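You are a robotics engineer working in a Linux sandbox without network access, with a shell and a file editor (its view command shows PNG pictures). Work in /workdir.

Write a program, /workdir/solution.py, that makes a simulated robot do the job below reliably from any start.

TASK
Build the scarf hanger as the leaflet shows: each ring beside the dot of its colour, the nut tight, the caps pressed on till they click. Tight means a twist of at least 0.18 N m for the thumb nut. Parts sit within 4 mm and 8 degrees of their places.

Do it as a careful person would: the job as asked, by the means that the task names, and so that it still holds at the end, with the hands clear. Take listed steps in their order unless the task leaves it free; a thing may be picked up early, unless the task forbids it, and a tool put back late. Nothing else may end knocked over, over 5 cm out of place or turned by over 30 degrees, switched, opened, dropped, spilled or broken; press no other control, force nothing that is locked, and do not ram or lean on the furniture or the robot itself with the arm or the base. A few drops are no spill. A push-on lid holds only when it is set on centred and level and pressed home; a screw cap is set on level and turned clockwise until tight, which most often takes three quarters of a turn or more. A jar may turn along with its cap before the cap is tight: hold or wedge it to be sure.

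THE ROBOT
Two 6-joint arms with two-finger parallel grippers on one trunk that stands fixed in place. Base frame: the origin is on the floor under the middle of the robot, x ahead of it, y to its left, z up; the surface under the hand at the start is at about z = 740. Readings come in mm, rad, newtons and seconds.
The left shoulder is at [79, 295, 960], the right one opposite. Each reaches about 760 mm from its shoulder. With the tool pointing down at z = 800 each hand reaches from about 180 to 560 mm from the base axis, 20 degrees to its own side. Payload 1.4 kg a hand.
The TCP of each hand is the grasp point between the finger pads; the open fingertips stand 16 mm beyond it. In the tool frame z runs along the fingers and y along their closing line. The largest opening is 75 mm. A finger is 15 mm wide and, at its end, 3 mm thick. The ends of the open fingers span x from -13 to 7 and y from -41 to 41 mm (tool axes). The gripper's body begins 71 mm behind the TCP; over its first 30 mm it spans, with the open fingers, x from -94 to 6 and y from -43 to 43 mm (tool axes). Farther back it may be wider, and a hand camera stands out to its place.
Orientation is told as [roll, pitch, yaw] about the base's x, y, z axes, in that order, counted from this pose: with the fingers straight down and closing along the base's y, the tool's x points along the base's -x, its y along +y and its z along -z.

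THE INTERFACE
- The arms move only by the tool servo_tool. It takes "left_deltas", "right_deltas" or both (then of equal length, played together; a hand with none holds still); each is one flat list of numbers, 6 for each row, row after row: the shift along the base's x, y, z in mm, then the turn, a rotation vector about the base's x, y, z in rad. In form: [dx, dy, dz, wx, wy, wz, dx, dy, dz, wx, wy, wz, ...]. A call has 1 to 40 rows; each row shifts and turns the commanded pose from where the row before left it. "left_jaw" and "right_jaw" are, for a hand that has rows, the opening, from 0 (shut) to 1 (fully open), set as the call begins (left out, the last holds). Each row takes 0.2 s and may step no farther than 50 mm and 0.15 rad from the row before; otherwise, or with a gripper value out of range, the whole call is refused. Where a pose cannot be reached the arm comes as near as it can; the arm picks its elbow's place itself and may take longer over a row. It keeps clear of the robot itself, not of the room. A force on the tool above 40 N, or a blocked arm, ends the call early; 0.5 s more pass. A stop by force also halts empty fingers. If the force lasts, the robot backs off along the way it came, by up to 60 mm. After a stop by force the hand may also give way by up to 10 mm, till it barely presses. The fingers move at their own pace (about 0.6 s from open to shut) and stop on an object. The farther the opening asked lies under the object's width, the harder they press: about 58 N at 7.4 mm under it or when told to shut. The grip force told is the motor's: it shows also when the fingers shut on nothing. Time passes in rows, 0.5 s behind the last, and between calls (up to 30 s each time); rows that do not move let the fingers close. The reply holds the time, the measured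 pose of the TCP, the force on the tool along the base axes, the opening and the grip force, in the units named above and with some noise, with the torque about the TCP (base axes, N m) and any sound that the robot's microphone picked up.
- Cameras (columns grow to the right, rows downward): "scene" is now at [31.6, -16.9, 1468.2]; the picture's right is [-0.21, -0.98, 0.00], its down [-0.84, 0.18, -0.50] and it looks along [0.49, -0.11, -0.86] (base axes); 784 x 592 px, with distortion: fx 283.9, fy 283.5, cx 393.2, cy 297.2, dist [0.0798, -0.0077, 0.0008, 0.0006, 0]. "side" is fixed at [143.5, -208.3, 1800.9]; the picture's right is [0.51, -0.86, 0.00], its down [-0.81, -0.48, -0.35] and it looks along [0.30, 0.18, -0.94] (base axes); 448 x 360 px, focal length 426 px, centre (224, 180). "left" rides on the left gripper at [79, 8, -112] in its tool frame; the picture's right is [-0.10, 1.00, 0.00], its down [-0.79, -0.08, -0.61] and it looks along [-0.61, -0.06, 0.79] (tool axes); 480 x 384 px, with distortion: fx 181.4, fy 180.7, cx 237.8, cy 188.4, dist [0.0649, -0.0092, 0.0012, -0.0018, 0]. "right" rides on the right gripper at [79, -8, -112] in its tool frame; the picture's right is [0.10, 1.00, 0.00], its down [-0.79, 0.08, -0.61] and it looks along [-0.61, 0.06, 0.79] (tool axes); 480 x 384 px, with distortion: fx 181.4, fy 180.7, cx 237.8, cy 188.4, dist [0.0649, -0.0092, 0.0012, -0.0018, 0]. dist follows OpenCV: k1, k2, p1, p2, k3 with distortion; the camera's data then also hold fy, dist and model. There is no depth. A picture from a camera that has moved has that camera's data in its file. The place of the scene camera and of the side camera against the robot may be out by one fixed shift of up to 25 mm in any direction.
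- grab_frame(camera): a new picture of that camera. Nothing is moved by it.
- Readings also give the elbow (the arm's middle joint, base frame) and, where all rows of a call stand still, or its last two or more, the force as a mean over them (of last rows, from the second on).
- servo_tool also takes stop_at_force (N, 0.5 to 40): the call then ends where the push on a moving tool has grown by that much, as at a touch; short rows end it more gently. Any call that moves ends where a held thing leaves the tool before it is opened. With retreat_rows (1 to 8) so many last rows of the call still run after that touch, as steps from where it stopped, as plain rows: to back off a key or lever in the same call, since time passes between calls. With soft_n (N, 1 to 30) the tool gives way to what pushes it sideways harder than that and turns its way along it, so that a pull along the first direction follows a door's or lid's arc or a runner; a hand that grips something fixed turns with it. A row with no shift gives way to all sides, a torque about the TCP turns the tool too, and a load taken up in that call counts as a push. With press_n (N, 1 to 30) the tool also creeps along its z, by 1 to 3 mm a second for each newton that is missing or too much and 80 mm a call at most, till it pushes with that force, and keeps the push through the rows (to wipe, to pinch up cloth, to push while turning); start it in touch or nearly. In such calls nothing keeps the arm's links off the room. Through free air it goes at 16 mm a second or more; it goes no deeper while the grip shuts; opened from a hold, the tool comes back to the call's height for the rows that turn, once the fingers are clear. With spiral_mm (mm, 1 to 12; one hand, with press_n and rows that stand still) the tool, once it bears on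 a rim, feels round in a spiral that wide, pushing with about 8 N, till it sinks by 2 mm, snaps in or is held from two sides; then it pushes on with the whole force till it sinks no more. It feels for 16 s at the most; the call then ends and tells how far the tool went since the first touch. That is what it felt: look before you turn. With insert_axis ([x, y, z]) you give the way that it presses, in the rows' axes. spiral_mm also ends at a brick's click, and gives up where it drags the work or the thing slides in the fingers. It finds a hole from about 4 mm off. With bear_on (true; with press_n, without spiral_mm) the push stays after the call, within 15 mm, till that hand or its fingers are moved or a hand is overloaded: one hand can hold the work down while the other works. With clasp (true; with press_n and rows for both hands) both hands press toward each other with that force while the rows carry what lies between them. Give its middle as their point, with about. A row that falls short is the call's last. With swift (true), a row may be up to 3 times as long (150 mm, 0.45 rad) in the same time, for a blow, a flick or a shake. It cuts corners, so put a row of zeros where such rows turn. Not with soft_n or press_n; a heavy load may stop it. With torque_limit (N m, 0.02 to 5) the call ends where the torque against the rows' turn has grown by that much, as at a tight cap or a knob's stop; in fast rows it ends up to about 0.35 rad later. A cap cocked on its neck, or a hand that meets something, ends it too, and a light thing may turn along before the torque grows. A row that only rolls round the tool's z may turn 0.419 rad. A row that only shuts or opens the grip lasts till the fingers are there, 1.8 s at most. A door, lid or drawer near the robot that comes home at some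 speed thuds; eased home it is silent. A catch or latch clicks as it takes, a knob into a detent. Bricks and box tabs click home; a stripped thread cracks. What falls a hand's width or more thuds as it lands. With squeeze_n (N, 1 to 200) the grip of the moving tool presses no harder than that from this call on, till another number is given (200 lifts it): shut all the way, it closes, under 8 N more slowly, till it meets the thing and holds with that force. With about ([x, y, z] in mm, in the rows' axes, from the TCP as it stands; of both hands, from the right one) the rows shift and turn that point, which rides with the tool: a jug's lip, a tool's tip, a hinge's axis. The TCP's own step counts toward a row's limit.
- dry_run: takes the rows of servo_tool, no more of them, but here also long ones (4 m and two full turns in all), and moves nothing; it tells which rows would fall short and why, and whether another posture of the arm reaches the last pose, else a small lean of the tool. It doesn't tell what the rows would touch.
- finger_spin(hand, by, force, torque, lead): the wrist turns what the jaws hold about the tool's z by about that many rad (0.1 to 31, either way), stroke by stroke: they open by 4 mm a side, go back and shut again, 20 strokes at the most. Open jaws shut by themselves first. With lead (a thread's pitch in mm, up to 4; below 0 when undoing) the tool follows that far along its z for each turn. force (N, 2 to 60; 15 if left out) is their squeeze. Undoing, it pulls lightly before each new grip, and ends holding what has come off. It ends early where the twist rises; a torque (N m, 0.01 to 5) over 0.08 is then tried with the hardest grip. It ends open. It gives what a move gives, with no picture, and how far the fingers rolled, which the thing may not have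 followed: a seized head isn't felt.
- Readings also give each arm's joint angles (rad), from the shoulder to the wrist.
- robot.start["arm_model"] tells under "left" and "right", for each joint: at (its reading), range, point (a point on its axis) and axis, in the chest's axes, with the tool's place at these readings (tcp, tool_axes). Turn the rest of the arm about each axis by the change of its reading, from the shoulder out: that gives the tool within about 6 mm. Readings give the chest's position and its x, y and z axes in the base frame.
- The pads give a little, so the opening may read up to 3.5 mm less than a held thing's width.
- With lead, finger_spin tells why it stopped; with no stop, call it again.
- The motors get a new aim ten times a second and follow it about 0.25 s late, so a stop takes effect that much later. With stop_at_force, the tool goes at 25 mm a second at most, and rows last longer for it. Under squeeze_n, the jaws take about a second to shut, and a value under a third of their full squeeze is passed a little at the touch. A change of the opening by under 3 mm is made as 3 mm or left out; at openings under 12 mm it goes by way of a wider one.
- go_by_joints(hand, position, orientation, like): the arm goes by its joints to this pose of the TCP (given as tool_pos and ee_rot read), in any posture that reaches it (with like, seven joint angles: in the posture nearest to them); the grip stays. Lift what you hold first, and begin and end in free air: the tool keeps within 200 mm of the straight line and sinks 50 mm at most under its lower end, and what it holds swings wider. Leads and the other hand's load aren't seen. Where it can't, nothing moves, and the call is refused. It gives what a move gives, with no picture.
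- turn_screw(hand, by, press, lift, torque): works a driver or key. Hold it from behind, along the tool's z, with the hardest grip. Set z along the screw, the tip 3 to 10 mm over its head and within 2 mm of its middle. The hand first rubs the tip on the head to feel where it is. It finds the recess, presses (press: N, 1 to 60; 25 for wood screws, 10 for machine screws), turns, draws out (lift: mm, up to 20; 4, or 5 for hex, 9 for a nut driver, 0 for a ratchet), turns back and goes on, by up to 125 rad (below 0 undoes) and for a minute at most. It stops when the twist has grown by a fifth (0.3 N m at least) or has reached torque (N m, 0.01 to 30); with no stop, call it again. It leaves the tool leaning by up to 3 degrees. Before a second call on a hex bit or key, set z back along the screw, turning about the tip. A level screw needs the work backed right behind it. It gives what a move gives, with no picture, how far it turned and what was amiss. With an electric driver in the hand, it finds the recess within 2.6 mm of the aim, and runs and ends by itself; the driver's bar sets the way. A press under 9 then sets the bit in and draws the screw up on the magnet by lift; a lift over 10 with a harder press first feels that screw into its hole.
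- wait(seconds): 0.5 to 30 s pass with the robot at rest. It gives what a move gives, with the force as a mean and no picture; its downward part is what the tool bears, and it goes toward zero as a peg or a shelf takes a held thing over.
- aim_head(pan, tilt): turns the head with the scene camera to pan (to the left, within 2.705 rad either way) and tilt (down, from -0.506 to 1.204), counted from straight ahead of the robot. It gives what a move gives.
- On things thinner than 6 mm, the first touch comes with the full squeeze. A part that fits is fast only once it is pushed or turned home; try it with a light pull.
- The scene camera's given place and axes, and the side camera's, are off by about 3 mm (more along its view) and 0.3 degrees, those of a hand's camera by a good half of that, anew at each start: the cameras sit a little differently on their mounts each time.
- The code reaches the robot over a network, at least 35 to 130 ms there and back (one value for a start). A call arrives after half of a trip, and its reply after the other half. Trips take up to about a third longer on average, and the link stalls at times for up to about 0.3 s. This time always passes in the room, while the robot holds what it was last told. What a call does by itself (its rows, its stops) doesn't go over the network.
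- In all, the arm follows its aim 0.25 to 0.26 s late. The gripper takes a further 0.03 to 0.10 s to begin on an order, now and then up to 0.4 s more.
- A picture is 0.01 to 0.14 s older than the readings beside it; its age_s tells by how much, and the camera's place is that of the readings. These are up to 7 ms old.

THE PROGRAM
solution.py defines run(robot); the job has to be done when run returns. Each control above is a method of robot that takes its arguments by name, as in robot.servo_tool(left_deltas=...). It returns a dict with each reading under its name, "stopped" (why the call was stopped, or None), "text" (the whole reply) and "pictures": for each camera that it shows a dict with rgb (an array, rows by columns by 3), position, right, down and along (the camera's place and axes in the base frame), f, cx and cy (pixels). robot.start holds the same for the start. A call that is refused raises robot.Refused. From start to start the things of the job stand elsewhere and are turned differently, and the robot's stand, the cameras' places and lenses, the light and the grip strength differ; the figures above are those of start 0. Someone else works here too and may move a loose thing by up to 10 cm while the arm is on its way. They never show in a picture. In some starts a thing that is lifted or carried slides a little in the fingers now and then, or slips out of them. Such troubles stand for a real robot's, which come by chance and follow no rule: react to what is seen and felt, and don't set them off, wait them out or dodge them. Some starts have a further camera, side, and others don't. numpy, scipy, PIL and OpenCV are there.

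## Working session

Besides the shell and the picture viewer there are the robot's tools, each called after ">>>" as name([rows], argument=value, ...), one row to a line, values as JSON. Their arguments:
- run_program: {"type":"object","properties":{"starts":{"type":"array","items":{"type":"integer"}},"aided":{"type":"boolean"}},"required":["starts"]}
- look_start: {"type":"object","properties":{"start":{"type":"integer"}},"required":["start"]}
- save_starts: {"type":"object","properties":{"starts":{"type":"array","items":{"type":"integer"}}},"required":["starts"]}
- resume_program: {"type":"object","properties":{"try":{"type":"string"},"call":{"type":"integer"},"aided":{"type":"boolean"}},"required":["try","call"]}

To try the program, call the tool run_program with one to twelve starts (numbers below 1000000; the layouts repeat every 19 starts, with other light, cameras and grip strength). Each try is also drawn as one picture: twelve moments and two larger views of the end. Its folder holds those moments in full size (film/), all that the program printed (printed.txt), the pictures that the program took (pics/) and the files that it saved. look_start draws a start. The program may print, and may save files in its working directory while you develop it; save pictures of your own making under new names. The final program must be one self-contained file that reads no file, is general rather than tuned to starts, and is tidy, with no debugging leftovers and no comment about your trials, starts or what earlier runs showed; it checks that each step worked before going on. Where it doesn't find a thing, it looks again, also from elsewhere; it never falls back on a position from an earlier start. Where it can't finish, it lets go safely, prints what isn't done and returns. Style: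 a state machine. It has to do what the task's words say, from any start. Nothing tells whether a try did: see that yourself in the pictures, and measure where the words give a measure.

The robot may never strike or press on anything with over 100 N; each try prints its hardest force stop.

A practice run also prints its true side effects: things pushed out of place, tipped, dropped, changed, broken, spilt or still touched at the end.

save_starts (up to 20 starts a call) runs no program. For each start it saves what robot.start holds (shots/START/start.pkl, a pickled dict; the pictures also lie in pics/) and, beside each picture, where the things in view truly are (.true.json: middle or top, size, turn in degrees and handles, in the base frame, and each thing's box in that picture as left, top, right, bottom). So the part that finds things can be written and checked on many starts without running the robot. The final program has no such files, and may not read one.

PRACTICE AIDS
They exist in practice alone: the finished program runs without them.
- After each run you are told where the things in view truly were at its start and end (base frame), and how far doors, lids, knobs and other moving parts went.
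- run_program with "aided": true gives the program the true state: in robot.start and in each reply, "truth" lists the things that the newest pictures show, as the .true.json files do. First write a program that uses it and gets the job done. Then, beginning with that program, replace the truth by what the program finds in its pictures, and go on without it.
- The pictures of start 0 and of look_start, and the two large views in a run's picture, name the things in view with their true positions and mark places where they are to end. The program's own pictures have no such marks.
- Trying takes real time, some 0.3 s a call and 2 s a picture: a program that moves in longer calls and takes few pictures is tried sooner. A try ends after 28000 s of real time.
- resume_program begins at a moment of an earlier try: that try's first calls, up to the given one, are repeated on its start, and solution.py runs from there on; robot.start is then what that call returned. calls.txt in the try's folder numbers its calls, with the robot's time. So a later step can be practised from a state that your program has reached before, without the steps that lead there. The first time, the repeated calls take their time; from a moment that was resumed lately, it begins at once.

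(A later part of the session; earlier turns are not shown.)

```bash
cd /workdir; wc -l src/*; sed -n 1,420p src/h_job.py
```

```text
   209 src/a_geom.py
   181 src/b_view.py
   257 src/c_things.py
   227 src/d_arm.py
   229 src/e_bench.py
   126 src/f_survey.py
   316 src/g_plan.py
   623 src/h_job.py
  2168 total


# ---------------------------------------------------------------- the job

PARKED = {"left": np.array([215.0, 520.0, 220.0, 0.6, 0.0]), "right": np.array([215.0, -520.0, 220.0, -0.6, 0.0])}
HEAD_AIMS = ((0.0, 0.95), (-0.15, 0.85), (0.15, 1.05))
SNUG_TWIST, FINAL_TWIST = 0.12, 0.36
PATIENCE, MOST_STEPS = 10, 300


class Hold:
    """A part in a hand. Its grip is its pose in the tool's frame."""

    def __init__(self, grasp, lying, view):
        self.arm, self.kind, self.width = grasp.arm, grasp.kind, grasp.arm.width
        self.pivot = flat(*grasp.spot[:2], 0, 0)
        self.outline = self.kind.outline - np.r_[grasp.spot[:2], np.zeros(9)]
        self.grip = inv(self.arm.tool) @ lying
        self.grip[1, 3] -= (self.grip @ self.pivot)[1, 3]
        self.grip = self.first_grip = self.fitted(view, [2.0, 0.4, 0.2, 0.003, 0.003, 0.09])

    @property
    def pose(self):
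        return self.arm.tool @ self.grip

    @property
    def lost(self):
        return self.arm.width < self.width / 2

    @property
    def height(self):
        """How far the part's lowest point is above the table."""
        return carry(self.arm.tool, self.load())[:, 2].min() - TABLE

    def load(self):
        rim = self.kind.rim[::4, :2]
        return carry(self.grip, np.c_[rim, np.zeros(len(rim))])

    def fitted(self, view, spread):
        """The grip that a view shows. The spread is along the pads, across them and upward."""
        spread = np.array(spread) * [1, 1, 1, 1, 1, 0.01 if self.kind.is_round else 1]
        frame = flat(0, 0, self.arm.stance[3], 0)
        problem = view.within(frame), self.outline, inv(frame) @ self.pose @ self.pivot, spread
        unmoved, moved = Fit(*problem, (1.5, 1.5, 1.5)), best_fit(*problem)
        fit = moved if moved.score > unmoved.score + 3 else unmoved
        note("grip", fit, problem[0], gap(fit.pose, problem[2])[:3], self.arm.width)
        return inv(self.arm.tool) @ frame @ fit.pose @ inv(self.pivot) if fit.share > 0.25 else self.grip

    def follow(self, view):
        """Keeps up with the part as it settles in the fingers. A picture cannot tell whether it slid along
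        them or down, so one that has slid has to be taken anew."""
        first = self.first_grip @ self.pivot
        if self.kind.is_round:
            step = gap(self.fitted(view, [2.5, 0.3, 0.1, 0.003, 0.01, 1]), self.grip)
            self.grip = nudged(self.grip, step * (0.5 if norm(step[:3]) < 1.2 else 1))
        else:
            self.grip = nudged(first, 0.5 * gap(self.grip @ self.pivot, first)) @ inv(self.pivot)
            self.grip = self.fitted(view, [2.0, 0.25, 0.5, 0.012, 0.035, 0.02])
        slid = gap(self.grip @ self.pivot, first)
        note("slid", slid[:3], np.degrees(slid[3:]))
        if self.lost or norm(slid[:3]) > (1.4 if self.kind.is_round else 2.5) or norm(slid[3:]) > 0.14:
            raise Trouble(f"the {self.kind.name} has slid in the fingers")


class State(enum.Enum):
    EXPLORE = "find the bar, the table and the leaflet"
    CALIBRATE = "learn where an arm truly is"
    SURVEY = "find the bar and the loose parts again"
    PLAN = "choose the next step"
    SEARCH = "look for a missing part with the hands' cameras"
    SLIDE = "slide the bar to where there is room"
    PICK = "take a part"
    LAY = "set the part down on the table"
    MOUNT = "put the part on its pin"
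    INSPECT = "see that the part sits in its seat"
    TIGHTEN = "turn the nut tight"
    PRESS = "press a cap home"
    RECOVER = "let go safely after a trouble"
    FINISH = "clear the hands and tell what is not done"
    END = "stop"


class Builder:
    """The state machine. Each state has a method of its name, which gives the next state."""

    def __init__(self, robot):
        self.robot, self.state = robot, State.EXPLORE
        self.arms = left, right = [Arm(robot, hand) for hand in HANDS]
        left.peer, right.peer = right, left
        self.bench = self.hop = self.hold = self.site = None
        self.scene_drop, self.setbacks, self.carries, self.relocating = 0.0, 0, 0, False

    def run(self):
        for step in itertools.count():
            if self.state is State.END:
                break
            if step == MOST_STEPS:
                self.setbacks, self.state = PATIENCE + 1, State.RECOVER
            checkpoint(self)
            try:
                self.state = getattr(self, self.state.name.lower())()
            except Exception as trouble:  # A refused call or an unforeseen error needs a safe way out as well.
                note("EXC", "" if isinstance(trouble, Trouble) else traceback.format_exc())
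                print(f"Trying to {self.state.value}: {trouble}.")
                self.setbacks += 1
                self.state = State.RECOVER if self.setbacks <= PATIENCE + 3 else State.FINISH

    @property
    def seat(self):
        """The first seat whose part is not yet fast."""
        return next((seat for seat in self.bench.seats if not seat.done), None)

    @property
    def attempt(self):
        """How often the present step has gone wrong, or led nowhere."""
        return self.setbacks + self.carries // 4

    # -------- moving and looking

    def travel(self, arm, goal, width=None, load=NO_LOAD, slack=0):
        for attempt, slack in enumerate((slack, TIGHT, TIGHT, TIGHT)):
            obstacles = self.bench.obstacles(slack=slack)
            stances = self.bench.route(arm, obstacles, goal, arm.width if width is None else width, load)
            if stances is not None:
                arm.move(tool_at(stances), width=width, rest=2)
                if effort(arm.stance, goal) < 35:
                    return
            if attempt in (1, 2):
                refuge = self.bench.refuge(arm, load)
                arm.move(tool_at([at_height(arm.stance, refuge[2]), refuge]), pace=0.25)
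        raise Trouble(f"the {arm.hand} hand has no free way")

    def park(self):
        for arm in self.arms:
            if effort(arm.stance, PARKED[arm.hand]) > 50:
                self.travel(arm, PARKED[arm.hand])

    def scene(self):
        view = View(self.robot.grab_frame(camera="scene")["pictures"]["scene"])
        view.pose[2, 3] -= self.scene_drop
        return view

    def look(self, arm):
        return self.bench.prepared(arm.look())

    def sight_bar(self, view):
        """The bar's pose as a hand's view shows it."""
        fit = self.bench.fit_bar(view, [(self.hold.kind, self.hold.pose)] if self.hold else [])
        if fit.share < 0.5:
            raise Trouble("the bar is not where it was")
        self.bench.bar = levelled(fit.pose)
        return fit.pose

    # -------- finding out

    def explore(self):
        for arm in self.arms:
            arm.move(tool_at(between(arm.stance, PARKED[arm.hand], 8)), width=WIDE_OPEN)
        pan, tilt = HEAD_AIMS[self.setbacks % len(HEAD_AIMS)]
        self.robot.aim_head(pan=pan, tilt=tilt)
        view = self.scene()
        x, y = np.meshgrid(np.arange(380, 560, 6), np.arange(-350, 350, 6))
        view.balance(np.c_[x.ravel(), y.ravel(), np.full(x.size, TABLE)])
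        bar = find_bar(view, (200, -400), (760, 400)).pose
        colours = read_dots(view, bar)
        if colours is None:
            raise Trouble("the dots are not in sight")
        spread = np.array([20, 20, 20, 0.003, 0.003, 0.02])
        bar = Fit(view, dotted_bar(colours), bar, spread, (3, 2, 1.5, 1.5, 1.5)).pose
        self.scene_drop += bar[2, 3] - TABLE
        view.pose[2, 3] -= bar[2, 3] - TABLE
        bar = levelled(bar)
        low, high = find_table(view, bar)
        leaflet = find_leaflet(view, (low[0] + 150, bar[1, 3] - 250), (high[0] - 60, bar[1, 3] + 250))
        if leaflet is None:
            raise Trouble("the leaflet is not in sight")
        self.bench = Bench(bar, colours, low, high, leaflet)
        note("bench", bar[:2, 3], np.degrees(yaw_of(bar)), low, high, leaflet[:2, 3], colours)
        return State.SURVEY

    def calibrate(self):
        bench, arm = self.bench, next(arm for arm in self.arms if not arm.calibration.done)
        arm.calibration = calibration = Calibration(arm.hand, arm.calibration.mount)
        for stance in calibration_stances(bench, arm, self.setbacks):
            known = len(calibration.sightings)
            self.travel(arm, stance, slack=WIDE if known < 2 else 0)
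            view = self.look(arm)
            spread = np.array([20, 20, 8, 0.05, 0.05, 0.06]) / (1 + known / 2)
            fit = seek_bar(view, bench.bar_outline, bench.bar, spread)
            note("bar", arm.hand, fit, view)
            if fit.count > 90 and fit.share > 0.55:
                calibration.add(arm.reading, view, fit, bench.bar)
        self.park()
        fit = bench.fit_bar(bench.prepared(self.scene()))
        if len(calibration.sightings) < 5 or fit.share < 0.5 or bar_apart(fit.pose, bench.bar) > 3:
            raise Trouble("the bar has not stayed in sight and in place")
        calibration.done = True
        return State.PLAN

    def survey(self):
        self.park()
        if self.attempt > PATIENCE:
            return State.FINISH
        bench, view = self.bench, self.bench.prepared(self.scene())
        fit = bench.fit_bar(view)
        if fit.share < 0.5:
            fit = find_bar(view, bench.low - 40, bench.high)
        bench.bar = grounded(fit.pose, view.pose[:3, 3])
        check_rings(bench, view)
        find_parts(bench, view)
        note("survey", view, fit, [part.kind.name[:2] for part in bench.parts])
        return State.PLAN

    def search(self):
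        bench, kind = self.bench, self.seat.kind
        marks = bench.bare[::5]
        view = bench.prepared(self.scene())
        hide_hanger(bench, view)
        worth = np.where(view.shows(view.project(marks)), 1.0, 5.0)
        views = [outlooks(bench, arm, (*bench.low - 100, 60, -2.2, 0), (*bench.high, 130, 2.2, 0.7), marks, ROOMY,
                          self.setbacks) for arm in self.arms]
        for _ in range(10):
            arm, (stances, shown) = max(zip(self.arms, views), key=lambda pair: (pair[1][1] @ worth).max())
            best = np.argmax(shown @ worth)
            worth[shown[best]] *= 0.1
            if effort(arm.peer.stance, PARKED[arm.peer.hand]) > 50:
                self.park()
            self.travel(arm, stances[best], width=WIDE_OPEN)
            view = self.look(arm)
            found = sight_missing(bench, view, kind)
            note("search", view, stances[best], len(found))
            if found:
                bench.parts += found
                self.park()
                return State.PLAN
        raise Trouble(f"the {kind.name} is nowhere to be seen")

    def plan(self):
        bench, seat = self.bench, self.seat
        if not all(arm.calibration.done for arm in self.arms):
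            return State.CALIBRATE
        if seat is None:
            return State.FINISH
        if seat.filled and not seat.checked:
            return State.INSPECT
        if seat.filled and seat.kind is CAP:
            return State.PRESS
        if seat.filled and np.isfinite(plan_tightening(self.arms, bench.bar, bench.obstacles(BAR)).cost):
            return State.TIGHTEN
        if self.site is None or not self.relocating and bar_apart(self.site, bench.bar) > 15:
            self.site = choose_site(bench, self.arms)
            self.relocating = self.site is not bench.bar
        staying = not self.relocating
        zone = bench.reserved(bench.bar if staying else self.site)
        wanted = [part for part in bench.parts if part.kind is seat.kind]
        in_way = [part for part in bench.parts if lies_in(zone, part) and not (staying and part in wanted)]
        if perched := [part for part in wanted if is_perched(bench, part)]:
            perched[0].pose = over_bar(perched[0].pose)
            self.hop = plan_fetch(bench, self.arms, perched[:1], zone, None, self.attempt)
        elif in_way and (seat.filled or not staying or not seat.kind.is_round):
            self.hop = plan_fetch(bench, self.arms, in_way, zone, None, self.attempt)
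        elif not staying:
            return State.SLIDE
        elif seat.filled:
            self.site = None
            raise Trouble("the nut is out of reach")
        elif not wanted:
            return State.SEARCH
        else:
            self.hop = plan_fetch(bench, self.arms, wanted, zone, seat, self.attempt)
        note("HOP", (hop := self.hop).part.kind.name, hop.grasp.arm.hand, hop.grasp.spot, np.degrees(hop.grasp.pitch), hop.part.pose[:2, 3], hop.goal[:2, 3], bool(hop.seat), hop.cost)
        return State.PICK

    # -------- handling

    def reach_over(self, grasp, lying):
        """Brings the open hand over a thing and looks at it."""
        self.travel(grasp.arm, grasp.stance(lying, LOOK_HEIGHT), width=opening(grasp.width))
        return self.look(grasp.arm)

    def lower(self, grasp, lying, seen_floor=TABLE):
        """Brings the open fingers down beside a thing. Tells how high the table is there."""
        arm, level = grasp.arm, np.clip(seen_floor - TABLE, -8, 4) / 2
        arm.approach(tool_at(grasp.stance(lying, level)), (16, 9, 3))
        floor = arm.touch_down(3 + GRIP_HEIGHT)
        height = arm.stance[2]
        if height > level + 5.5:
            raise Trouble(f"a finger has landed on something beside the {grasp.kind.name}")
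        arm.rise_to(floor + GRIP_HEIGHT)
        note("low", gap(arm.tool, tool_at(grasp.stance(lying)))[:2], arm.tool[2, 3] - floor, height)
        return TABLE + height

    def grip(self, grasp):
        grasp.arm.servo(width=0, rest=4)
        note("shut", grasp.arm.stance[2], grasp.arm.width)
        if not -4.5 < grasp.arm.width - grasp.width < 3:
            raise Trouble(f"the fingers did not close on the {grasp.kind.name}")

    def release(self, arm):
        arm.servo(width=arm.width + 14, rest=3, squeeze_n=200)
        self.hold = None
        arm.withdraw(32)

    def slide(self):
        bench = self.bench
        grasp = sliding_grasp(bench, self.arms, self.site, bench.obstacles(BAR))
        if grasp is None:
            self.site = None
            raise Trouble("no hand can take the bar")
        arm = grasp.arm
        self.sight_bar(self.reach_over(grasp, bench.bar))
        self.lower(grasp, bench.bar)
        self.grip(grasp)
        for _ in range(3):
            self.sight_bar(self.look(arm))
            note("slide", gap(self.site, bench.bar))
            if bar_apart(self.site, bench.bar) < 5:
                break
            grip = inv(bench.bar) @ arm.calibration.true_tool(arm.command)
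            if arm.servo(arm.calibration.reading_for(slide(bench.bar, self.site) @ grip), pace=0.2, rest=2):
                raise Trouble("the bar does not slide")
            bench.bar = self.site
        self.relocating = False
        self.release(arm)
        return State.SURVEY

    def pick(self):
        bench, grasp, part = self.bench, self.hop.grasp, self.hop.part
        arm, planned = grasp.arm, grasp.stance(part.pose)
        view = self.reach_over(grasp, part.pose)
        fit, perched = sight_part(bench, view, part)
        if fit is None:
            bench.parts.remove(part)
            raise Trouble(f"the {part.kind.name} is not where it was")
        note("pick", part.kind.name, fit, view, gap(fit.pose, part.pose)[:3])
        part.pose = over_bar(fit.pose) if perched else levelled(fit.pose)
        stance = grasp.stance(part.pose)
        room = min(0.03, joint_room(arm.calibration.joints_for(tool_at(planned))) - 0.01)
        free = bench.fixed[TIGHT].allow(arm, stance[None], opening(grasp.width), room=room)[0]
        if effort(stance, planned) > (35 if free else 2):
            self.carries += 1
            self.park()
            return State.PLAN
        if perched:
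            lying = fit.pose
            arm.approach(tool_at(stance), (16, 9, 3, 0))
        else:
            floor, middle = self.lower(grasp, part.pose, fit.pose[2, 3]), flat(*part.kind.middle[:2], 0, 0)
            lying = grounded(fit.pose @ middle, view.pose[:3, 3], floor) @ inv(middle)
        self.grip(grasp)
        bench.parts.remove(part)
        self.hold = Hold(grasp, lying, self.look(arm))
        arm.rise(30)
        return State.MOUNT if self.hop.seat else State.LAY

    def carry_to(self, lift):
        hold = self.hold
        if not hold.lost:
            self.travel(hold.arm, self.hop.end_grasp.stance(self.hop.goal, lift), load=hold.load())
        if hold.lost:
            raise Trouble(f"the {hold.kind.name} has slipped out of the fingers")

    def set_down(self, anywhere):
        hold, arm = self.hold, self.hold.arm
        arm.touch_down(hold.height - 2)
        if hold.height > 8 and not anywhere:
            raise Trouble(f"something lies under the {hold.kind.name}")
        arm.rise_to(arm.tool[2, 3] + 0.7)
        self.bench.parts.append(Part(hold.kind, levelled(hold.pose)))
        self.release(arm)

    def lay(self):
        self.carry_to(26)
        self.set_down(anywhere=self.hop.returns > 1)
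        self.carries += 1
        return State.SURVEY

    # -------- mounting

    def sight_seat(self):
        """Where the held part has to go, by a new picture of it and of the bar."""
        hold, view = self.hold, self.look(self.hold.arm)
        hold.follow(view)
        bar = self.sight_bar(view)
        x, y, z = (bar @ self.seat.pose)[:3, 3]
        goal = flat(x, y, yaw_of(hold.pose if hold.kind.is_round else bar), z)
        note("sight", gap(hold.pose, goal)[:3], np.degrees(gap(hold.pose, goal)[3:]))
        return goal

    def hover(self, aim):
        """Brings the held part's hole just over its pin, aiming off by so much. Tells where its seat is."""
        hold, arm = self.hold, self.hold.arm
        for stage in range(7):
            goal = self.sight_seat()
            miss = gap(goal, hold.pose)[:3] + (*aim, self.seat.lift + 2.5)
            if norm(miss[:2]) < 0.4 + 0.12 * stage and miss[2] > -2 or stage == 6:
                return goal
            if miss[2] > 1.2:
                arm.rise_to(arm.tool[2, 3] + miss[2] + 1)
            else:
                arm.shift(np.r_[0.7 * miss[:2], min(miss[2], 0) * 0.7, 0, 0, 0], pace=0.1)

    def comes_free(self, height):
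        """Lifts the held part off its pin. Where the bar comes along, sets both down again."""
        arm = self.hold.arm
        before = (self.sight_bar(self.look(arm)) @ self.seat.pose)[2, 3]
        arm.rise_to(arm.tool[2, 3] + height)
        lifted = (self.sight_bar(self.look(arm)) @ self.seat.pose)[2, 3] - before
        note("lifted", lifted)
        if lifted > 2.5:
            arm.touch_down(lifted - 1)
        return lifted <= 2.5

    def thread(self):
        """Puts the held part's hole over its pin. Where it lands on the pin's tip, it is worked about there;
        if that does not help, the next go aims off against the miss."""
        hold, arm, seat, aim = self.hold, self.hold.arm, self.seat, np.zeros(2)

        def depth():
            return goal[2, 3] + seat.lift - hold.pose[2, 3]
```

```bash
cd /workdir; sed -n 420,623p src/h_job.py
```

```text
            return goal[2, 3] + seat.lift - hold.pose[2, 3]

        above = raised(self.sight_seat() @ inv(hold.grip), seat.lift + 7)
        if joint_room(arm.calibration.joints_for(above)) < 0.05:
            raise Trouble(f"as it lies in the fingers, the {hold.kind.name} does not reach its pin")
        arm.move([above])
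        for _ in range(6):
            goal = self.hover(aim)
            arm.rise(depth() - 6.5, pace=0.06, rest=2)
            goal = self.sight_seat()
            miss = gap(goal, hold.pose)[:2]
            note("SUNK", _, depth(), -miss, arm.push, aim)
            if depth() < 3 and norm(miss) < 6:
                if hold.kind.is_round:
                    arm.turn_about(hold.pose[:3, 3], [0.2, -0.2, 0], rest=2)
                else:
                    arm.rub(0.7 * miss, 2.4)
                goal = self.sight_seat()
                note("RUBBED", depth(), gap(hold.pose, goal)[:2], arm.push)
            if 2.5 < depth() < seat.sure_depth:
                arm.rise(depth() - seat.sure_depth - 2.5, pace=0.06, rest=2)
                goal = self.sight_seat()
            note("DEPTH", depth(), gap(hold.pose, goal)[:2], arm.push)
            if depth() > seat.sure_depth and norm(gap(hold.pose, goal)[:2]) < 3.2:
                return goal
            if not self.comes_free(max(depth(), 0) + 4):
                return goal
            aim = np.clip(aim + 0.7 * miss, -2.5, 2.5)
        raise Trouble(f"the {hold.kind.name} does not go on its pin")

    def mount(self):
        hold, arm, seat = self.hold, self.hold.arm, self.seat
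        self.carry_to(seat.lift + 12)
        clicks = arm.clicks
        goal = self.thread()
        if seat.kind is CAP:
            seat.done = arm.clicks > clicks or arm.press_home()
        elif seat.kind is not NUT:
            arm.touch_down(hold.pose[2, 3] - goal[2, 3])
            note("DOWN", gap(hold.pose, goal), arm.push)
            if hold.pose[2, 3] - goal[2, 3] > 2:
                arm.turn_about(goal[:3, 3], [0.1, -0.1, 0], rest=2)
                arm.touch_down(0)
                note("DOWN2", gap(hold.pose, goal), arm.push)
            if hold.pose[2, 3] - goal[2, 3] > seat.lift - seat.sure_depth:
                raise Trouble(f"the {seat.kind.name} does not go down its pin")
        arm.rise_to(arm.tool[2, 3] + 0.7)
        self.release(arm)
        seat.filled = True
        return self.succeeded() if seat.done else State.INSPECT

    def succeeded(self):
        self.setbacks = self.carries = 0
        return State.SURVEY

    def seat_fit(self, view):
        """The fit of the newest part in its seat, and how far off it sits."""
        seat, bar = self.seat, self.sight_bar(view)
        fit = best_fit(view, seat.kind.outline, bar @ seat.pose, np.array([0.7, 0.7, 3, 0.04, 0.04, 0.04]))
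        note("SEATED", seat.kind.name, fit, view, gap(inv(bar) @ fit.pose, seat.pose))
        return fit, gap(inv(bar) @ fit.pose, seat.pose)

    def inspect(self):
        seat, grasp = self.seat, self.hop.end_grasp
        stance = grasp.stance(self.bench.bar @ seat.pose, LOOK_HEIGHT)
        if effort(grasp.arm.stance, stance) > 40:
            self.travel(grasp.arm, stance)
        fit, off = self.seat_fit(self.look(grasp.arm))
        loose = seat.kind in (NUT, CAP)
        if (fit.share < 0.4 or norm(off[:2]) > 3 or off[2] > (seat.lift if loose else 2.7)
                or abs(off[5]) > 0.1 and not seat.kind.is_round):
            seat.filled = False
            if not seat.kind.is_round:
                self.bench.parts.append(Part(seat.kind, levelled(fit.pose)))
            raise Trouble(f"the {seat.kind.name} does not sit in its seat")
        seat.checked, seat.done = True, not loose
        return State.SURVEY if loose else self.succeeded()

    def press(self):
        bench, seat = self.bench, self.seat
        costs = [handling_costs(arm, CAP, (bench.bar @ seat.pose)[None], bench.obstacles())[0] for arm in self.arms]
        grasp = easiest(self.arms, CAP, costs)
        if grasp is None:
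            raise Trouble("the cap is out of reach")
        arm = grasp.arm
        self.travel(arm, grasp.stance(bench.bar @ seat.pose, LOOK_HEIGHT), width=0)
        self.sight_bar(self.look(arm))
        arm.approach(tool_at(grasp.stance(bench.bar @ seat.pose, CAP.height)), (12, 7, 3))
        clicked, firm = arm.press_home(), arm.push > 0.8 * FIRM_PUSH
        height = arm.stance[2]
        arm.withdraw(32)
        if not (clicked or firm and abs(height - BAR_TOP - CAP.height) < 3):
            raise Trouble("the cap does not click")
        seat.done = True
        return self.succeeded()

    def take_nut(self, plan, squeeze):
        """Shuts the fingers, which stand round the nut, on its middle and clear of the disc."""
        arm = plan.arm
        for height in NUT_GRIP_HEIGHT + np.array([0, 1.5, 3]):
            x, y, z = (self.sight_bar(self.look(arm)) @ flat(0, STUD_Y, 0, height))[:3, 3]
            miss = gap(tool_at((x, y, z - TABLE, plan.high, 0)), arm.tool)[:3]
            if norm(miss) > 14:
                break
            if norm(miss) > 1.2:
                arm.shift([*(0.9 * miss), 0, 0, 0], pace=0.1)
            arm.servo(width=0, rest=6, squeeze_n=squeeze)
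            note("take", miss, np.array([x, y, z - TABLE]) - arm.stance[:3], arm.width)
            if 22 < arm.width < 30:
                return
            arm.servo(width=NUT_OPENING, rest=3, squeeze_n=200)
        raise Trouble("the fingers did not close on the nut")

    def stroke(self, plan, nut, idle, snug):
        """Takes the nut and turns it, in one sweep while it runs free and by small steps once it is snug.
        Tells how hard it came to turn."""
        arm = plan.arm

        def commands(first, last):
            stances = [(*nut[:2], nut[2] - TABLE, yaw, 0) for yaw in sweep(first, last)]
            return arm.calibration.reading_for(tool_at(stances))

        arm.servo(commands(arm.stance[3], plan.high), rest=2, pace=1.0 if idle else 0.2)
        self.take_nut(plan, 200 if snug else 15)
        twist = 0.0
        if snug:
            for yaw in np.arange(plan.high, plan.low + 0.07, -0.07)[:14]:
                arm.servo(commands(yaw, yaw - 0.07), rest=3)
                twist = arm.twist - np.median(idle or [0.05])
                note("twist", arm.stance, twist, arm.peer.stance)
                if twist > FINAL_TWIST:
                    break
        elif arm.servo(commands(plan.high, plan.low), rest=2, torque_limit=SNUG_TWIST):
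            twist = SNUG_TWIST
        else:
            idle.append(arm.twist)
        note("stroke", arm.stance, arm.twist, twist, arm.peer.stance)
        arm.servo(width=NUT_OPENING, rest=3, squeeze_n=200)
        return twist

    def tighten(self):
        bench, seat = self.bench, self.seat
        plan = plan_tightening(self.arms, bench.bar, bench.obstacles(BAR))
        arm, helper, idle, twist = plan.arm, plan.arm.peer, [], 0.0
        self.travel(arm, np.r_[plan.stud[:2], 55, plan.high, 0], width=NUT_OPENING)
        self.sight_bar(self.look(arm))
        if norm(carry(bench.bar, [[0, STUD_Y, 0]])[0] - plan.stud) > 10:
            raise Trouble("the bar has moved")
        self.travel(helper, plan.steadying.stance(bench.bar, LOOK_HEIGHT), width=opening(plan.steadying.width))
        self.lower(plan.steadying, bench.bar)
        helper.servo(width=plan.steadying.width + 9, rest=3)
        nut = (self.sight_bar(self.look(arm)) @ flat(0, STUD_Y, 0, NUT_GRIP_HEIGHT))[:3, 3]
        arm.move(tool_at([(*nut[:2], NUT_GRIP_HEIGHT + 16, plan.high, 0)]))
        for _ in range(8 + int(50 / (plan.high - plan.low))):
            twist = self.stroke(plan, nut, idle, twist >= SNUG_TWIST)
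            if twist > FINAL_TWIST:
                break
        arm.withdraw(32)
        self.release(helper)
        if twist <= FINAL_TWIST or self.seat_fit(self.look(arm))[1][2] > 4.5:
            self.setbacks += 2
            raise Trouble("the nut does not come down tight")
        seat.done, self.site = True, None
        return self.succeeded()

    # -------- troubles and the end

    def clear_hands(self):
        """Opens and lifts any hand that is down among the things."""
        self.hold = None
        for arm in self.arms:
            if arm.stance[2] < 28:
                self.release(arm)

    def recover(self):
        if self.bench is None:
            return State.EXPLORE
        hold, hop = self.hold, self.hop
        if hold and not hold.lost:
            seat, hop.seat = hop.seat, None
            if seat and hold.kind is NUT and norm(gap(hold.pose, self.bench.bar @ seat.pose)[:3]) < seat.lift + 4:
                if not self.comes_free(8):
                    seat.filled = True
                    self.release(hold.arm)
                    return State.INSPECT
            hold.arm.withdraw(max(45 - hold.height, 0))
            hop.returns += 1
            hop.goal, hop.end_grasp = resting_pose(self.bench, hop), hop.grasp
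            return State.LAY
        self.clear_hands()
        return State.SURVEY

    def finish(self):
            if self.hold:
                self.set_down(anywhere=True)
            if self.bench:
                self.clear_hands()
                self.park()
        seats = self.bench.seats if self.bench else seats_in_order(COLOURS)
        missing = [seat.kind.name for seat in seats if not seat.done]
        print("Not done: " + ", ".join(missing) + "." if missing else "The hanger is built.")
        return State.END
```

```bash
cd /workdir; cat src/c_things.py src/f_survey.py
```

```text
# ---------------------------------------------------------------- the things

# The bar's frame: x along it, y toward the hook. A part's frame stands under its hole.
BAR_TOP, TAB_FOOT, PEG_TOP, STUD_TOP = 11.0, 7.4, 19.1, 30.6
PEG_XS, PEG_Y, STUD_Y = (-156.0, -78.0, 0.0, 78.0, 156.0), -25.05, 17.6
DOT_SHIFT, DOT_Y, DOT_RADIUS = 19.5, -24.35, 7.3
RING_MIDDLE, RING_OUT, RING_IN = np.array([0.0, -43.5]), 28.9, 23.6
BOW_MIDDLE, BOW_OUT, BOW_IN = np.array([0.0, 68.0]), 28.6, 20.8
NECK_MIDDLE = np.array([11.8, 46.0])
DISC_TOP = 9.0
LEAFLET_WIDTH, LEAFLET_HEIGHT, LEAFLET_DEPTH, LEAFLET_LEAN = 420.0, 305.0, 115.0, 0.227
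TABLE_SIZE = np.array([395.0, 934.0])

DARKER, LIGHTER = -np.ones(3) / 3, np.ones(3) / 3
# A hue is log(red / green) and log(blue / green), against the table.
COLOURS = {"pink": (0.36, 0.21), "orange": (0.43, -0.51), "green": (-0.42, -0.35), "blue": (-0.33, 0.47),
           "purple": (0.25, 0.58)}
WOOD, BROWN, BRASS = (0.12, -0.21), (0.35, -0.24), (0.19, -0.87)


def tint_of(hue, ground=(0, 0)):
    """The weights that are blind to a hue in light and shade alike, and fall with the ground's colour."""
    tint = np.linalg.pinv(np.exp([[hue[0], 0, hue[1]], [ground[0], 0, ground[1]]])) @ [0, -1]
    return tint / norm(tint)


def disc_points(centre, radius, count=16):
    return arc(centre, radius, count, mark(0))[:, :2]


def box_points(x0, x1, y0, y1):
    return np.array([[x0, y0], [x1, y0], [x1, y1], [x0, y1]], float)


class Kind:
    """What is known of a kind of thing: its rim, the marks on it, the convex pieces that it covers,
    and its colour as (hue, how much lighter than its surroundings)."""

    def __init__(self, name, height, rim, marks, pieces, hue=None, light=0.0, is_round=False):
        self.name, self.height, self.rim, self.pieces = name, height, np.vstack(rim), pieces
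        self.outline = np.vstack([self.rim] + marks)
        self.hue, self.light, self.is_round = hue, light, is_round
        self.middle = np.r_[(self.rim[:, :2].min(0) + self.rim[:, :2].max(0)) / 2, 0]


def hole(radius, z):
    return arc((0, 0), radius, 24, mark(z), hollow=True)


def make_ring(colour):
    rim = [arc(RING_MIDDLE, RING_OUT, 44, (0, 11, 3.5, 1.2), span=(120, 420)),
           arc(RING_MIDDLE, RING_IN, 36, (9, 11, 2.3, 2.3), span=(120, 420), hollow=True),
           line((9.2, -13), (9.2, 9), 8, mark(11)), line((8, 10.1), (-8, 10.1), 6, mark(11)),
           line((-9.2, 9), (-9.2, -13), 8, mark(11))]
    pieces = [disc_points(RING_MIDDLE, RING_OUT), box_points(-9, 9, -16, 10)]
    return Kind(colour + " ring", 11.0, rim, [hole(3.2, 11)], pieces, COLOURS[colour])


def make_hook():
    wall, tab = (0, 11, 2.8, 1.5), (TAB_FOOT, 11, 0, 0)
    rim = [arc(BOW_MIDDLE, BOW_OUT, 44, wall, DARKER, (-25, 185)),
           arc(BOW_MIDDLE, BOW_IN, 32, wall, DARKER, (-25, 185), hollow=True),
           line((8.9, 38.1), (19.9, 48.1), 6, wall, DARKER), line((14.7, 53.9), (3.7, 43.9), 6, wall, DARKER),
           line((9, -9), (9, 27), 12, tab), line((-8, -10.2), (8, -10.2), 6, tab), line((-9, 27), (-9, -9), 12, tab)]
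    pieces = [disc_points(BOW_MIDDLE, BOW_OUT), box_points(-9, 9, -10, 44)]
    return Kind("hook", 11.0, rim, [hole(3.2, 11)], pieces, light=-0.7)


def make_bar():
    top, wood = mark(BAR_TOP), (0.5, 0.3, -0.1)
    stretches = ((-190, -168), (-144, -90), (-66, -12), (12, 66), (90, 144), (168, 190))
    rim = [line((a, -37.5), (b, -37.5), (b - a) // 6, top, wood) for a, b in stretches]
    rim += [line((200, -29), (200, -14), 5, top, wood), line((-200, -14), (-200, -29), 5, top, wood),
            line((188, -2.4), (37, 34.6), 24, top, wood), line((-37, 34.6), (-188, -2.4), 24, top, wood),
            line((21, 37.5), (12, 37.5), 2, top, wood), line((-12, 37.5), (-21, 37.5), 2, top, wood)]
    marks = []
    for x, mouth, end in [(x, -37.5, -13.75) for x in PEG_XS] + [(0, 37.5, 5.0)]:
        s = np.sign(end - mouth)
        marks += [line((x - 9.7 * s, mouth + 2 * s), (x - 9.7 * s, end - 2 * s), 5, top, LIGHTER),
                  line((x - 7.7 * s, end), (x + 7.7 * s, end), 4, top, LIGHTER),
                  line((x + 9.7 * s, end - 2 * s), (x + 9.7 * s, mouth + 2 * s), 5, top, LIGHTER)]
    body = np.array([[-200, -37.5], [200, -37.5], [200, -5.4], [25, 37.5], [-25, 37.5], [-200, -5.4]])
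    return Kind("bar", BAR_TOP, rim, marks, [body], WOOD)


def make_leaflet_face():
    w, h = LEAFLET_WIDTH / 2, LEAFLET_HEIGHT
    return np.vstack([line((-w, 0), (w, 0), 30, mark(0), LIGHTER), line((w, 0), (w, h), 16, mark(0), LIGHTER),
                      line((w, h), (-w, h), 16, mark(0), LIGHTER), line((-w, h), (-w, 0), 16, mark(0), LIGHTER)])


BAR, HOOK = make_bar(), make_hook()
RINGS = {colour: make_ring(colour) for colour in COLOURS}
DISC = Kind("clamp disc", DISC_TOP, [arc((0, 0), 18.0, 40, (0, DISC_TOP, 1.7, 3.0))], [hole(3.1, DISC_TOP)],
            [disc_points((0, 0), 18)], BROWN, is_round=True)
NUT = Kind("thumb nut", 12.6, [arc((0, 0), 13.5, 40, (2.1, 12.6, 1.6, 0.1))],
           [arc((0, 0), 13.5, 40, mark(12.6)), hole(2.8, 12.6)], [disc_points((0, 0), 14)], BRASS, is_round=True)
CAP = Kind("cap", 13.5, [arc((0, 0), 8.6, 32, (10.0, 13.5, 0.4, 4.5))], [arc((0, 0), 8.4, 32, (0, 13.5, 0.6, 4.5))],
           [disc_points((0, 0), 8.6)], light=0.3, is_round=True)
LEAFLET_FACE = make_leaflet_face()
LEAFLET_UPRIGHT = pose(turn(0, np.pi / 2 - LEAFLET_LEAN), (0, 0, 0))


def hide_thing(view, kind, T, margin=3):
    for piece in kind.pieces:
        view.hide(carry(T, np.vstack([np.c_[piece, np.full(len(piece), z)] for z in (0, kind.height)])), margin)


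def dotted_bar(colours):
    """The bar's outline with its coloured dots."""
    dots = [arc((x + DOT_SHIFT, DOT_Y), DOT_RADIUS, 20, mark(BAR_TOP), tint_of(COLOURS[colour], WOOD))
            for x, colour in zip(PEG_XS, colours)]
    return np.vstack([BAR.outline, *dots])


# ---------------------------------------------------------------- finding things

def log_colours(rgb):
    """Hue as log(red / green) and log(blue / green), and log lightness."""
    r, g, b = np.moveaxis(np.log(np.maximum(rgb, 0) + 0.03), -1, 0)
    return np.stack([r - g, b - g], -1), np.log(np.maximum(rgb.mean(-1), 0) + 0.03)


def hue_likeness(hues, wanted):
    ratio = (hues[..., 0] + 1j * hues[..., 1]) / complex(*wanted)
    return np.clip(np.abs(ratio) / 0.7, 0, 1) * np.exp(-(np.angle(ratio) / 0.4) ** 2)


class TopView:
    """A part of the table, as a view shows it, redrawn from straight above."""
    STEP = 2.0

    def __init__(self, view, low, high, height=8.0):
        self.low = np.array(low, float)
        x, y = (np.arange(a, b, self.STEP) for a, b in zip(low, high))
        self.places = np.stack(np.meshgrid(x, y, [TABLE + height], indexing="ij"), -1)[:, :, 0]
        pixels = view.project(self.places).astype(np.float32)
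        self.valid = view.shows(pixels, border=1)
        smooth = cv2.GaussianBlur(view.rgb, (0, 0), 0.6)
        self.hues, self.light = log_colours(cv2.remap(smooth, pixels[..., 0], pixels[..., 1], cv2.INTER_LINEAR))
        levels = np.clip(np.where(self.valid, self.light, 0) * 60 + 128, 0, 255).astype(np.uint8)
        self.contrast = self.light - (cv2.medianBlur(levels, 25) - 128.0) / 60

    def shows(self, place, radius=14):
        cells = np.round((disc_points(place, radius) - self.low) / self.STEP).astype(int)
        return bool((cells >= 0).all() and (cells < self.valid.shape).all() and self.valid[tuple(cells.T)].all())

    def likeness(self, kind):
        if kind.hue is None:
            grey = np.exp(-(norm(self.hues - (-0.04, 0.06), axis=-1) / 0.2) ** 4)
            like = np.clip(self.contrast / kind.light, 0, 1) * grey
        else:
            like = hue_likeness(self.hues, kind.hue)
        return np.where(self.valid, like, np.nan)

    def scores(self, kind, like, places, yaw):
        """How much of the kind's colour lies inside its rim, less how much lies outside, at each place."""
        rim = kind.rim[::3]
        probes = np.array([rim[:, :2] - 2.8 * rim[:, 2:4], rim[:, :2] + 6.0 * rim[:, 2:4]]) @ turn(2, yaw)[:2, :2].T
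        cells = np.round((places[:, None, None] + probes - self.low) / self.STEP).astype(int) + 1
        like = np.pad(like, 1, constant_values=np.nan)
        values = like[cells[..., 0].clip(0, like.shape[0] - 1), cells[..., 1].clip(0, like.shape[1] - 1)]
        shown = np.maximum(np.isfinite(values).sum(-1), [0.75 * len(rim), 1])
        return (np.nansum(values, -1) / shown) @ [1, -1]

    def score(self, kind, T):
        near = T[:2, 3] + np.r_[disc_points((0, 0), 2, 6), [(0, 0)]]
        return self.scores(kind, self.likeness(kind), near, yaw_of(T)).max()

    def matches(self, kind, count=1):
        """The level poses at which the kind's rim fits best, with their scores."""
        like = self.likeness(kind)
        distance = cv2.distanceTransform((~(like > 0.3)).astype(np.uint8), cv2.DIST_L2, 3)
        seeds = distance < np.where(self.valid, 3, 8 if kind.is_round else 25) / self.STEP
        stride = 1 + int(np.sqrt(seeds.sum() / (6000 if kind.is_round else 1500)))
        seeds = self.low + np.argwhere(seeds[::stride, ::stride]) * stride * self.STEP
        yaws = np.zeros(1) if kind.is_round else np.radians(np.arange(0, 360, 5))
        scores = np.stack([self.scores(kind, like, seeds, yaw) for yaw in yaws], -1)
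        found = []
        while len(found) < count and scores.size and scores.max() > 0:
            i, k = np.unravel_index(scores.argmax(), scores.shape)
            found.append((scores[i, k], flat(*seeds[i], yaws[k])))
            scores[norm(seeds - seeds[i], axis=1) < (50 if kind is BAR else 15)] = 0
        return found


def seek_bar(view, outline, expected, spread):
    """Fits the bar where it may lie too far from the expected pose for its edges to lead there."""
    like = hue_likeness(log_colours(cv2.GaussianBlur(view.rgb, (0, 0), 1.0))[0], BAR.hue)
    dots = np.vstack([arc((x + DOT_SHIFT, DOT_Y), DOT_RADIUS, 4, mark(BAR_TOP), hollow=True) for x in PEG_XS])
    rim, chance = np.vstack([BAR.rim[::2], dots]), np.random.default_rng(0)
    steps = chance.normal(size=(4000, 6))
    for width in (14, 11, 8, 6, 5, 4, 3):
        poses, sides = nudged(expected, steps * spread), []
        for side in (-width, np.where(np.arange(len(rim)) < len(rim) - len(dots), width, 4)[:, None]):
            pixels = view.project(carry(poses, np.c_[rim[:, :2] + side * rim[:, 2:4], rim[:, 5]]))
            shown = view.shows(pixels)
            u, v = np.moveaxis(np.round(pixels).astype(int) * shown[..., None], -1, 0)
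            sides.append((like[v, u] * shown).sum(1) / (shown.sum(1) + 3))
        best = steps[np.argsort(sides[1] - sides[0] + 0.002 * (steps ** 2).sum(1))[:60]]
        steps = np.r_[best, chance.multivariate_normal(best.mean(0), 1.6 * np.cov(best.T), 1500)]
    begin = nudged(expected, best[:10].mean(0) * spread)
    fits = [Fit(view, outline, expected, 2 * spread, (5, 4, 3, 2.5, 1.5, 1.5), begin @ flat(x, 0, 0, 0))
            for x in (0, -8, 8, -16, 16)]
    return max(fits, key=lambda fit: fit.count)


def lying_spread(kind, shift=10.0, height=1.0, tilt=0.005):
    return np.array([shift, shift, height, tilt, tilt, 1e-3 if kind.is_round else shift / 40])


def find_leaflet(view, low, high):
    """The pose of the middle of the leaflet's foot, with y pointing behind it."""
    light = log_colours(cv2.GaussianBlur(view.rgb, (0, 0), 1.0))[1]
    rim = LEAFLET_FACE[::2]
    probes = [carry(LEAFLET_UPRIGHT, np.c_[rim[:, :2] + k * rim[:, 2:4], np.zeros(len(rim))]) for k in (-6, 7)]
    x, y, yaw = np.meshgrid(np.arange(low[0], high[0], 8), np.arange(low[1], high[1], 8),
                            np.radians(np.arange(-116, -63, 2)))
    poses = flat(x.ravel(), y.ravel(), yaw.ravel())
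    scores = []
    for some in np.array_split(poses, 20):
        inside, outside = (np.round(view.project(carry(some, p))).astype(int) for p in probes)
        inside, outside = (light[p[..., 1].clip(0, light.shape[0] - 1), p[..., 0].clip(0, light.shape[1] - 1)]
                           for p in (inside, outside))
        scores.append((np.clip(inside - outside, -0.25, 0.25) + np.clip(inside, -0.5, 0.3)).mean(1))
    best = poses[np.concatenate(scores).argmax()]
    fit = Fit(view, LEAFLET_FACE, best @ LEAFLET_UPRIGHT, [20, 20, 2, 0.02, 0.02, 0.1])
    return levelled(fit.pose @ inv(LEAFLET_UPRIGHT)) if fit.share > 0.4 else None


def find_table(view, bar):
    """The corners of the table's top: the rectangle of its size round the bar that has most of its colour."""
    top = TopView(view, bar[:2, 3] - (380, 750), bar[:2, 3] + (200, 750), height=0)
    x, y = top.places[:, 0, 0], top.places[0, :, 1]
    colours = np.dstack([top.hues / 0.1, top.light / 0.6])

    def foreign(strips):
        return np.minimum(norm(np.median(strips, 0), axis=-1) ** 2, 1)

    beside_bar = np.abs(np.abs(y - bar[1, 3]) - 280) < 80
    front = x[np.argmax(np.cumsum(foreign(colours[x < bar[0, 3]].swapaxes(0, 1)[beside_bar]) - 0.7))]
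    across = foreign(colours[(x > front + 15) & (x < front + 200)])
    right = y[np.argmin(np.convolve(across, np.ones(int(TABLE_SIZE[1] / top.STEP)), "valid"))]
    return np.array([front, right]), (front, right) + TABLE_SIZE


def read_dots(view, bar):
    """The colour of the dot beside each peg."""
    hues = []
    for x in PEG_XS:
        patch = np.c_[disc_points((x + DOT_SHIFT, DOT_Y), 2.5), np.full(16, BAR_TOP)]
        hues.append(np.median(log_colours(view.colours(view.project(carry(bar, patch))))[0], 0))
    likeness = np.array([hue_likeness(np.array(hues), hue) for hue in COLOURS.values()]).T
    pegs, colours = linear_sum_assignment(likeness, maximize=True)
    return [list(COLOURS)[k] for k in colours] if np.sum(likeness[pegs, colours] > 0.15) >= 4 else None


# ---------------------------------------------------------------- the survey

def find_bar(view, low, high):
    """The bar's fit in a picture from afar."""
    spread = np.array([10, 10, 10, 0.003, 0.003, 0.04])
    fits = [seek_bar(view, BAR.outline, T, spread) for _, T in TopView(view, low, high, BAR_TOP).matches(BAR, 10)]
    best = max(fits, key=lambda fit: fit.count, default=None)
    if best is None or best.count < 90:
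        raise Trouble("the bar is not in sight")
    return best


def sightings(bench, view, top, kind, count):
    """Up to so many parts of a kind that lie in a top view, the surest first."""
    found = []
    for score, T in top.matches(kind, count + 2):
        fit = Fit(view, kind.outline, T, lying_spread(kind, 4), (2.5, 1.5, 1.5))
        part = Part(kind, levelled(fit.pose))
        note("cand", kind.name, float(score), fit)
        if score > (0.7 if kind is CAP else 0.38):
            found.append((score + fit.share / 2 - share_on_hanger(bench, part), part))
    return [part for _, part in sorted(found, key=lambda pair: -pair[0])][:count]


def hide_hanger(bench, view):
    for kind, T in [(BAR, bench.bar)] + bench.seated():
        hide_thing(view, kind, T)


def table_view(bench, view, low=-np.inf, high=np.inf):
    """A top view of the table between low and high, without the hanger."""
    hide_hanger(bench, view)
    return TopView(view, np.maximum(low, bench.low - (10, 70)), np.minimum(high, bench.high + (0, 70)))


def check_rings(bench, view):
    """Reopens the seat of any ring without a cap that a view of the whole table no longer shows there."""
    for seat, cap in zip(bench.seats[3:8], bench.seats[8:]):
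        if seat.done and not cap.filled:
            T = bench.bar @ seat.pose
            top = TopView(view, T[:2, 3] - 90, T[:2, 3] + 90)
            note("ringcheck", float(top.score(seat.kind, T)))
            if top.shows(Part(seat.kind, T).place, RING_OUT) and top.score(seat.kind, T) < 0.12:
                seat.filled = seat.checked = seat.done = False


def find_parts(bench, view):
    """Renews the list of loose parts from a view of the whole table. What it hides stays as it was known."""
    top, wanted, parts = table_view(bench, view), [seat.kind for seat in bench.seats if not seat.filled], []
    for kind in dict.fromkeys(wanted):
        found = sightings(bench, view, top, kind, wanted.count(kind))
        found += [part for part in bench.parts if part.kind is kind and not top.shows(part.place)
                  and all(norm(part.place - other.place) > 12 for other in found)]
        parts += found[:wanted.count(kind)]
    bench.parts = parts


def sight_lying(bench, view, part):
    """The fit of a part that lies on the table, at or near its known pose; None if the view shows none."""
    kind, reach = part.kind, 25 if part.kind is CAP else 110
    top = table_view(bench, view, part.place - reach, part.place + reach)
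    fits = [best_fit(view, kind.outline, T, lying_spread(kind, 4, 3), 4)
            for T in [levelled(part.pose)] + [T for _, T in top.matches(kind, 3)]]
    merits = [top.score(kind, grounded(fit.pose, view.pose[:3, 3])) + 0.1 * (fit is fits[0])
              + 1.5 * fit.count / max(fit.seen.sum(), fits[0].seen.sum(), 1) for fit in fits]
    note("cand", kind.name, np.array(merits), *fits)
    doubts = [share_on_hanger(bench, Part(kind, fit.pose)) for fit in fits]
    return fits[np.argmax(np.subtract(merits, doubts))] if max(merits) > 1 else None


def sight_perched(bench, view, kind, place, reach):
    """The fit of a part that lies on the hanger, maybe aslant, near a place; None if the view shows none."""
    for T in (T for seated, T in bench.seated() if seated is kind):
        hide_thing(view, kind, T)
    top = TopView(view, place - reach, place + reach, BAR_TOP + 7)
    fits = [best_fit(view, kind.outline, raised(T, BAR_TOP), lying_spread(kind, 4, 2.5, 0.12), 4)
            for score, T in top.matches(kind, 3) if score > 0.2]
    note("perched", *fits, view, [round(float(score), 2) for score, T in top.matches(kind, 3)])
    fits = [fit for fit in fits if fit.count > 0.4 * len(kind.outline) and is_perched(bench, Part(kind, fit.pose))]
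    return max(fits, key=lambda fit: fit.score, default=None)


def sight_part(bench, view, part):
    """A loose part's fit in a hand's view, or None; and whether it lies on the hanger."""
    perched = sight_perched(bench, view, part.kind, part.place, 70) if is_perched(bench, part) else None
    lying = sight_lying(bench, view, part)
    return (perched, True) if perched and (not lying or perched.count > lying.count) else (lying, False)


def sight_missing(bench, view, kind):
    """Up to one part of a kind that a hand's view shows, on the table or else on the hanger."""
    place = view.pose[:2, 3]
    fit = sight_perched(bench, view, kind, place, 220)
    found = sightings(bench, view, table_view(bench, view, place - 260, place + 260), kind, 1)
    return found if found or fit is None else [Part(kind, fit.pose)]


def outlooks(bench, arm, low, high, marks, slack, attempt):
    """Free stances between low and high, and which of the marks the hand's camera shows well from each."""
    stances = np.random.default_rng(attempt).uniform(low, high, (5000, 5))
    stances = stances[bench.obstacles(slack=slack).allow(arm, stances, WIDE_OPEN, room=0.15)][:400]
    shown = []
    for tool in tool_at(stances):
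        view = arm.masked(arm.lens, tool, WIDE_OPEN)
        bench.hide_leaflet(view)
        shown.append(view.shows(view.project(marks), 25) & (norm(marks - view.pose[:3, 3], axis=1) < 300))
    return stances, np.array(shown)


def calibration_stances(bench, arm, attempt):
    """Stances as unlike as can be that show much of the bar, the one farthest from the leaflet first.
    Each is within reach by what is known of the arm when its turn comes."""
    x, y = bench.bar[:2, 3]
    stances, shown = outlooks(bench, arm, (x - 220, y - 280, 55, -2.6, -0.1), (x + 120, y + 280, 120, 2.6, 0.45),
                              carry(bench.bar, BAR.outline[:, [0, 1, 5]]), WIDE, attempt)
    stances = stances[shown.sum(1) >= min(120, np.quantile(shown.sum(1), 0.8))]
    joints = arm.calibration.joints_for(tool_at(stances)) * [2, 2, 2, 1.5, 2, 0.7]
    chosen = [int(np.argmin(stances[:, 0]))]
    while len(chosen) < 7:
        chosen.append(int(norm(joints[:, None] - joints[chosen], axis=-1).min(1).argmax()))
    stance, obstacles = stances[chosen[0]], bench.obstacles(slack=ROOMY)
    while chosen:
        stance = stances[chosen.pop(int(effort(stances[chosen], stance).argmin()))]
        yield stances[np.argmin(effort(stances, stance) + 999 * ~obstacles.allow(arm, stances, WIDE_OPEN, room=0.12))]
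```

```bash
cd /workdir; cd runs/039_start162; ls | grep -v "^o0" | head -80 | tr '\n' ' '; ls | grep "^o" | sed -n 95,180p | tr '\n' ' '; sed -n 205,232p calls.txt | cut -c1-200
```

```text
calls.pkl calls.txt film film.png o100_bar.jpg o101_grip.jpg o102_bar.jpg o103_grip.jpg o104_bar.jpg o105_grip.jpg o106_bar.jpg o107_bar.jpg o108_bar.jpg o109_grip.jpg o110_bar.jpg o111_grip.jpg o112_bar.jpg o113_grip.jpg o114_bar.jpg o115_grip.jpg o116_bar.jpg o117_grip.jpg o118_bar.jpg o119_grip.jpg o120_bar.jpg o121_grip.jpg o122_bar.jpg o123_grip.jpg o124_bar.jpg o125_bar.jpg o126_bar.jpg o127_grip.jpg o128_bar.jpg o129_grip.jpg o130_bar.jpg o131_grip.jpg o132_bar.jpg o133_grip.jpg o134_bar.jpg o135_grip.jpg o136_bar.jpg o137_grip.jpg o138_bar.jpg o139_grip.jpg o140_bar.jpg o141_bar.jpg o142_bar.jpg o143_grip.jpg o144_bar.jpg o145_grip.jpg o146_bar.jpg o147_grip.jpg o148_bar.jpg o149_grip.jpg o150_bar.jpg o151_grip.jpg o152_bar.jpg o153_grip.jpg o154_bar.jpg o155_grip.jpg o156_bar.jpg o157_bar.jpg o158_SEATED.jpg o159_bar.jpg o160_survey.jpg o161_bar.jpg o162_bar.jpg o163_bar.jpg o164_bar.jpg o165_bar.jpg o166_bar.jpg o167_bar.jpg o168_bar.jpg o169_bar.jpg o170_bar.jpg o171_bar.jpg o172_bar.jpg o173_bar.jpg o174_bar.jpg o175_bar.jpg o095_grip.jpg o096_bar.jpg o097_grip.jpg o098_bar.jpg o099_grip.jpg o100_bar.jpg o101_grip.jpg o102_bar.jpg o103_grip.jpg o104_bar.jpg o105_grip.jpg o106_bar.jpg o107_bar.jpg o108_bar.jpg o109_grip.jpg o110_bar.jpg o111_grip.jpg o112_bar.jpg o113_grip.jpg o114_bar.jpg o115_grip.jpg o116_bar.jpg o117_grip.jpg o118_bar.jpg o119_grip.jpg o120_bar.jpg o121_grip.jpg o122_bar.jpg o123_grip.jpg o124_bar.jpg o125_bar.jpg o126_bar.jpg o127_grip.jpg o128_bar.jpg o129_grip.jpg o130_bar.jpg o131_grip.jpg o132_bar.jpg o133_grip.jpg o134_bar.jpg o135_grip.jpg o136_bar.jpg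 o137_grip.jpg o138_bar.jpg o139_grip.jpg o140_bar.jpg o141_bar.jpg o142_bar.jpg o143_grip.jpg o144_bar.jpg o145_grip.jpg o146_bar.jpg o147_grip.jpg o148_bar.jpg o149_grip.jpg o150_bar.jpg o151_grip.jpg o152_bar.jpg o153_grip.jpg o154_bar.jpg o155_grip.jpg o156_bar.jpg o157_bar.jpg o158_SEATED.jpg o159_bar.jpg o160_survey.jpg o161_bar.jpg o162_bar.jpg o163_bar.jpg o164_bar.jpg o165_bar.jpg o166_bar.jpg o167_bar.jpg o168_bar.jpg o169_bar.jpg o170_bar.jpg o171_bar.jpg o172_bar.jpg o173_bar.jpg o174_bar.jpg o175_bar.jpg o176_bar.jpg o177_bar.jpg o178_bar.jpg o179_bar.jpg o180_bar.jpg 205 402.2 s servo_tool
206 403.2 s servo_tool
207 404.1 s servo_tool
208 405.1 s servo_tool
209 406.0 s servo_tool
210 407.6 s servo_tool
211 407.6 s grab_frame
212 409.3 s servo_tool
213 412.4 s servo_tool
214 419.2 s servo_tool
215 419.2 s grab_frame
216 427.9 s servo_tool
217 428.0 s grab_frame
218 429.9 s servo_tool
219 431.0 s servo_tool
220 432.2 s servo_tool
221 433.7 s servo_tool
222 434.9 s servo_tool
223 435.9 s servo_tool
224 436.8 s servo_tool
225 437.8 s servo_tool
226 438.7 s servo_tool
227 440.3 s servo_tool
228 440.3 s grab_frame
229 442.0 s servo_tool
230 450.8 s servo_tool
231 450.8 s grab_frame
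232 452.6 s servo_tool
```

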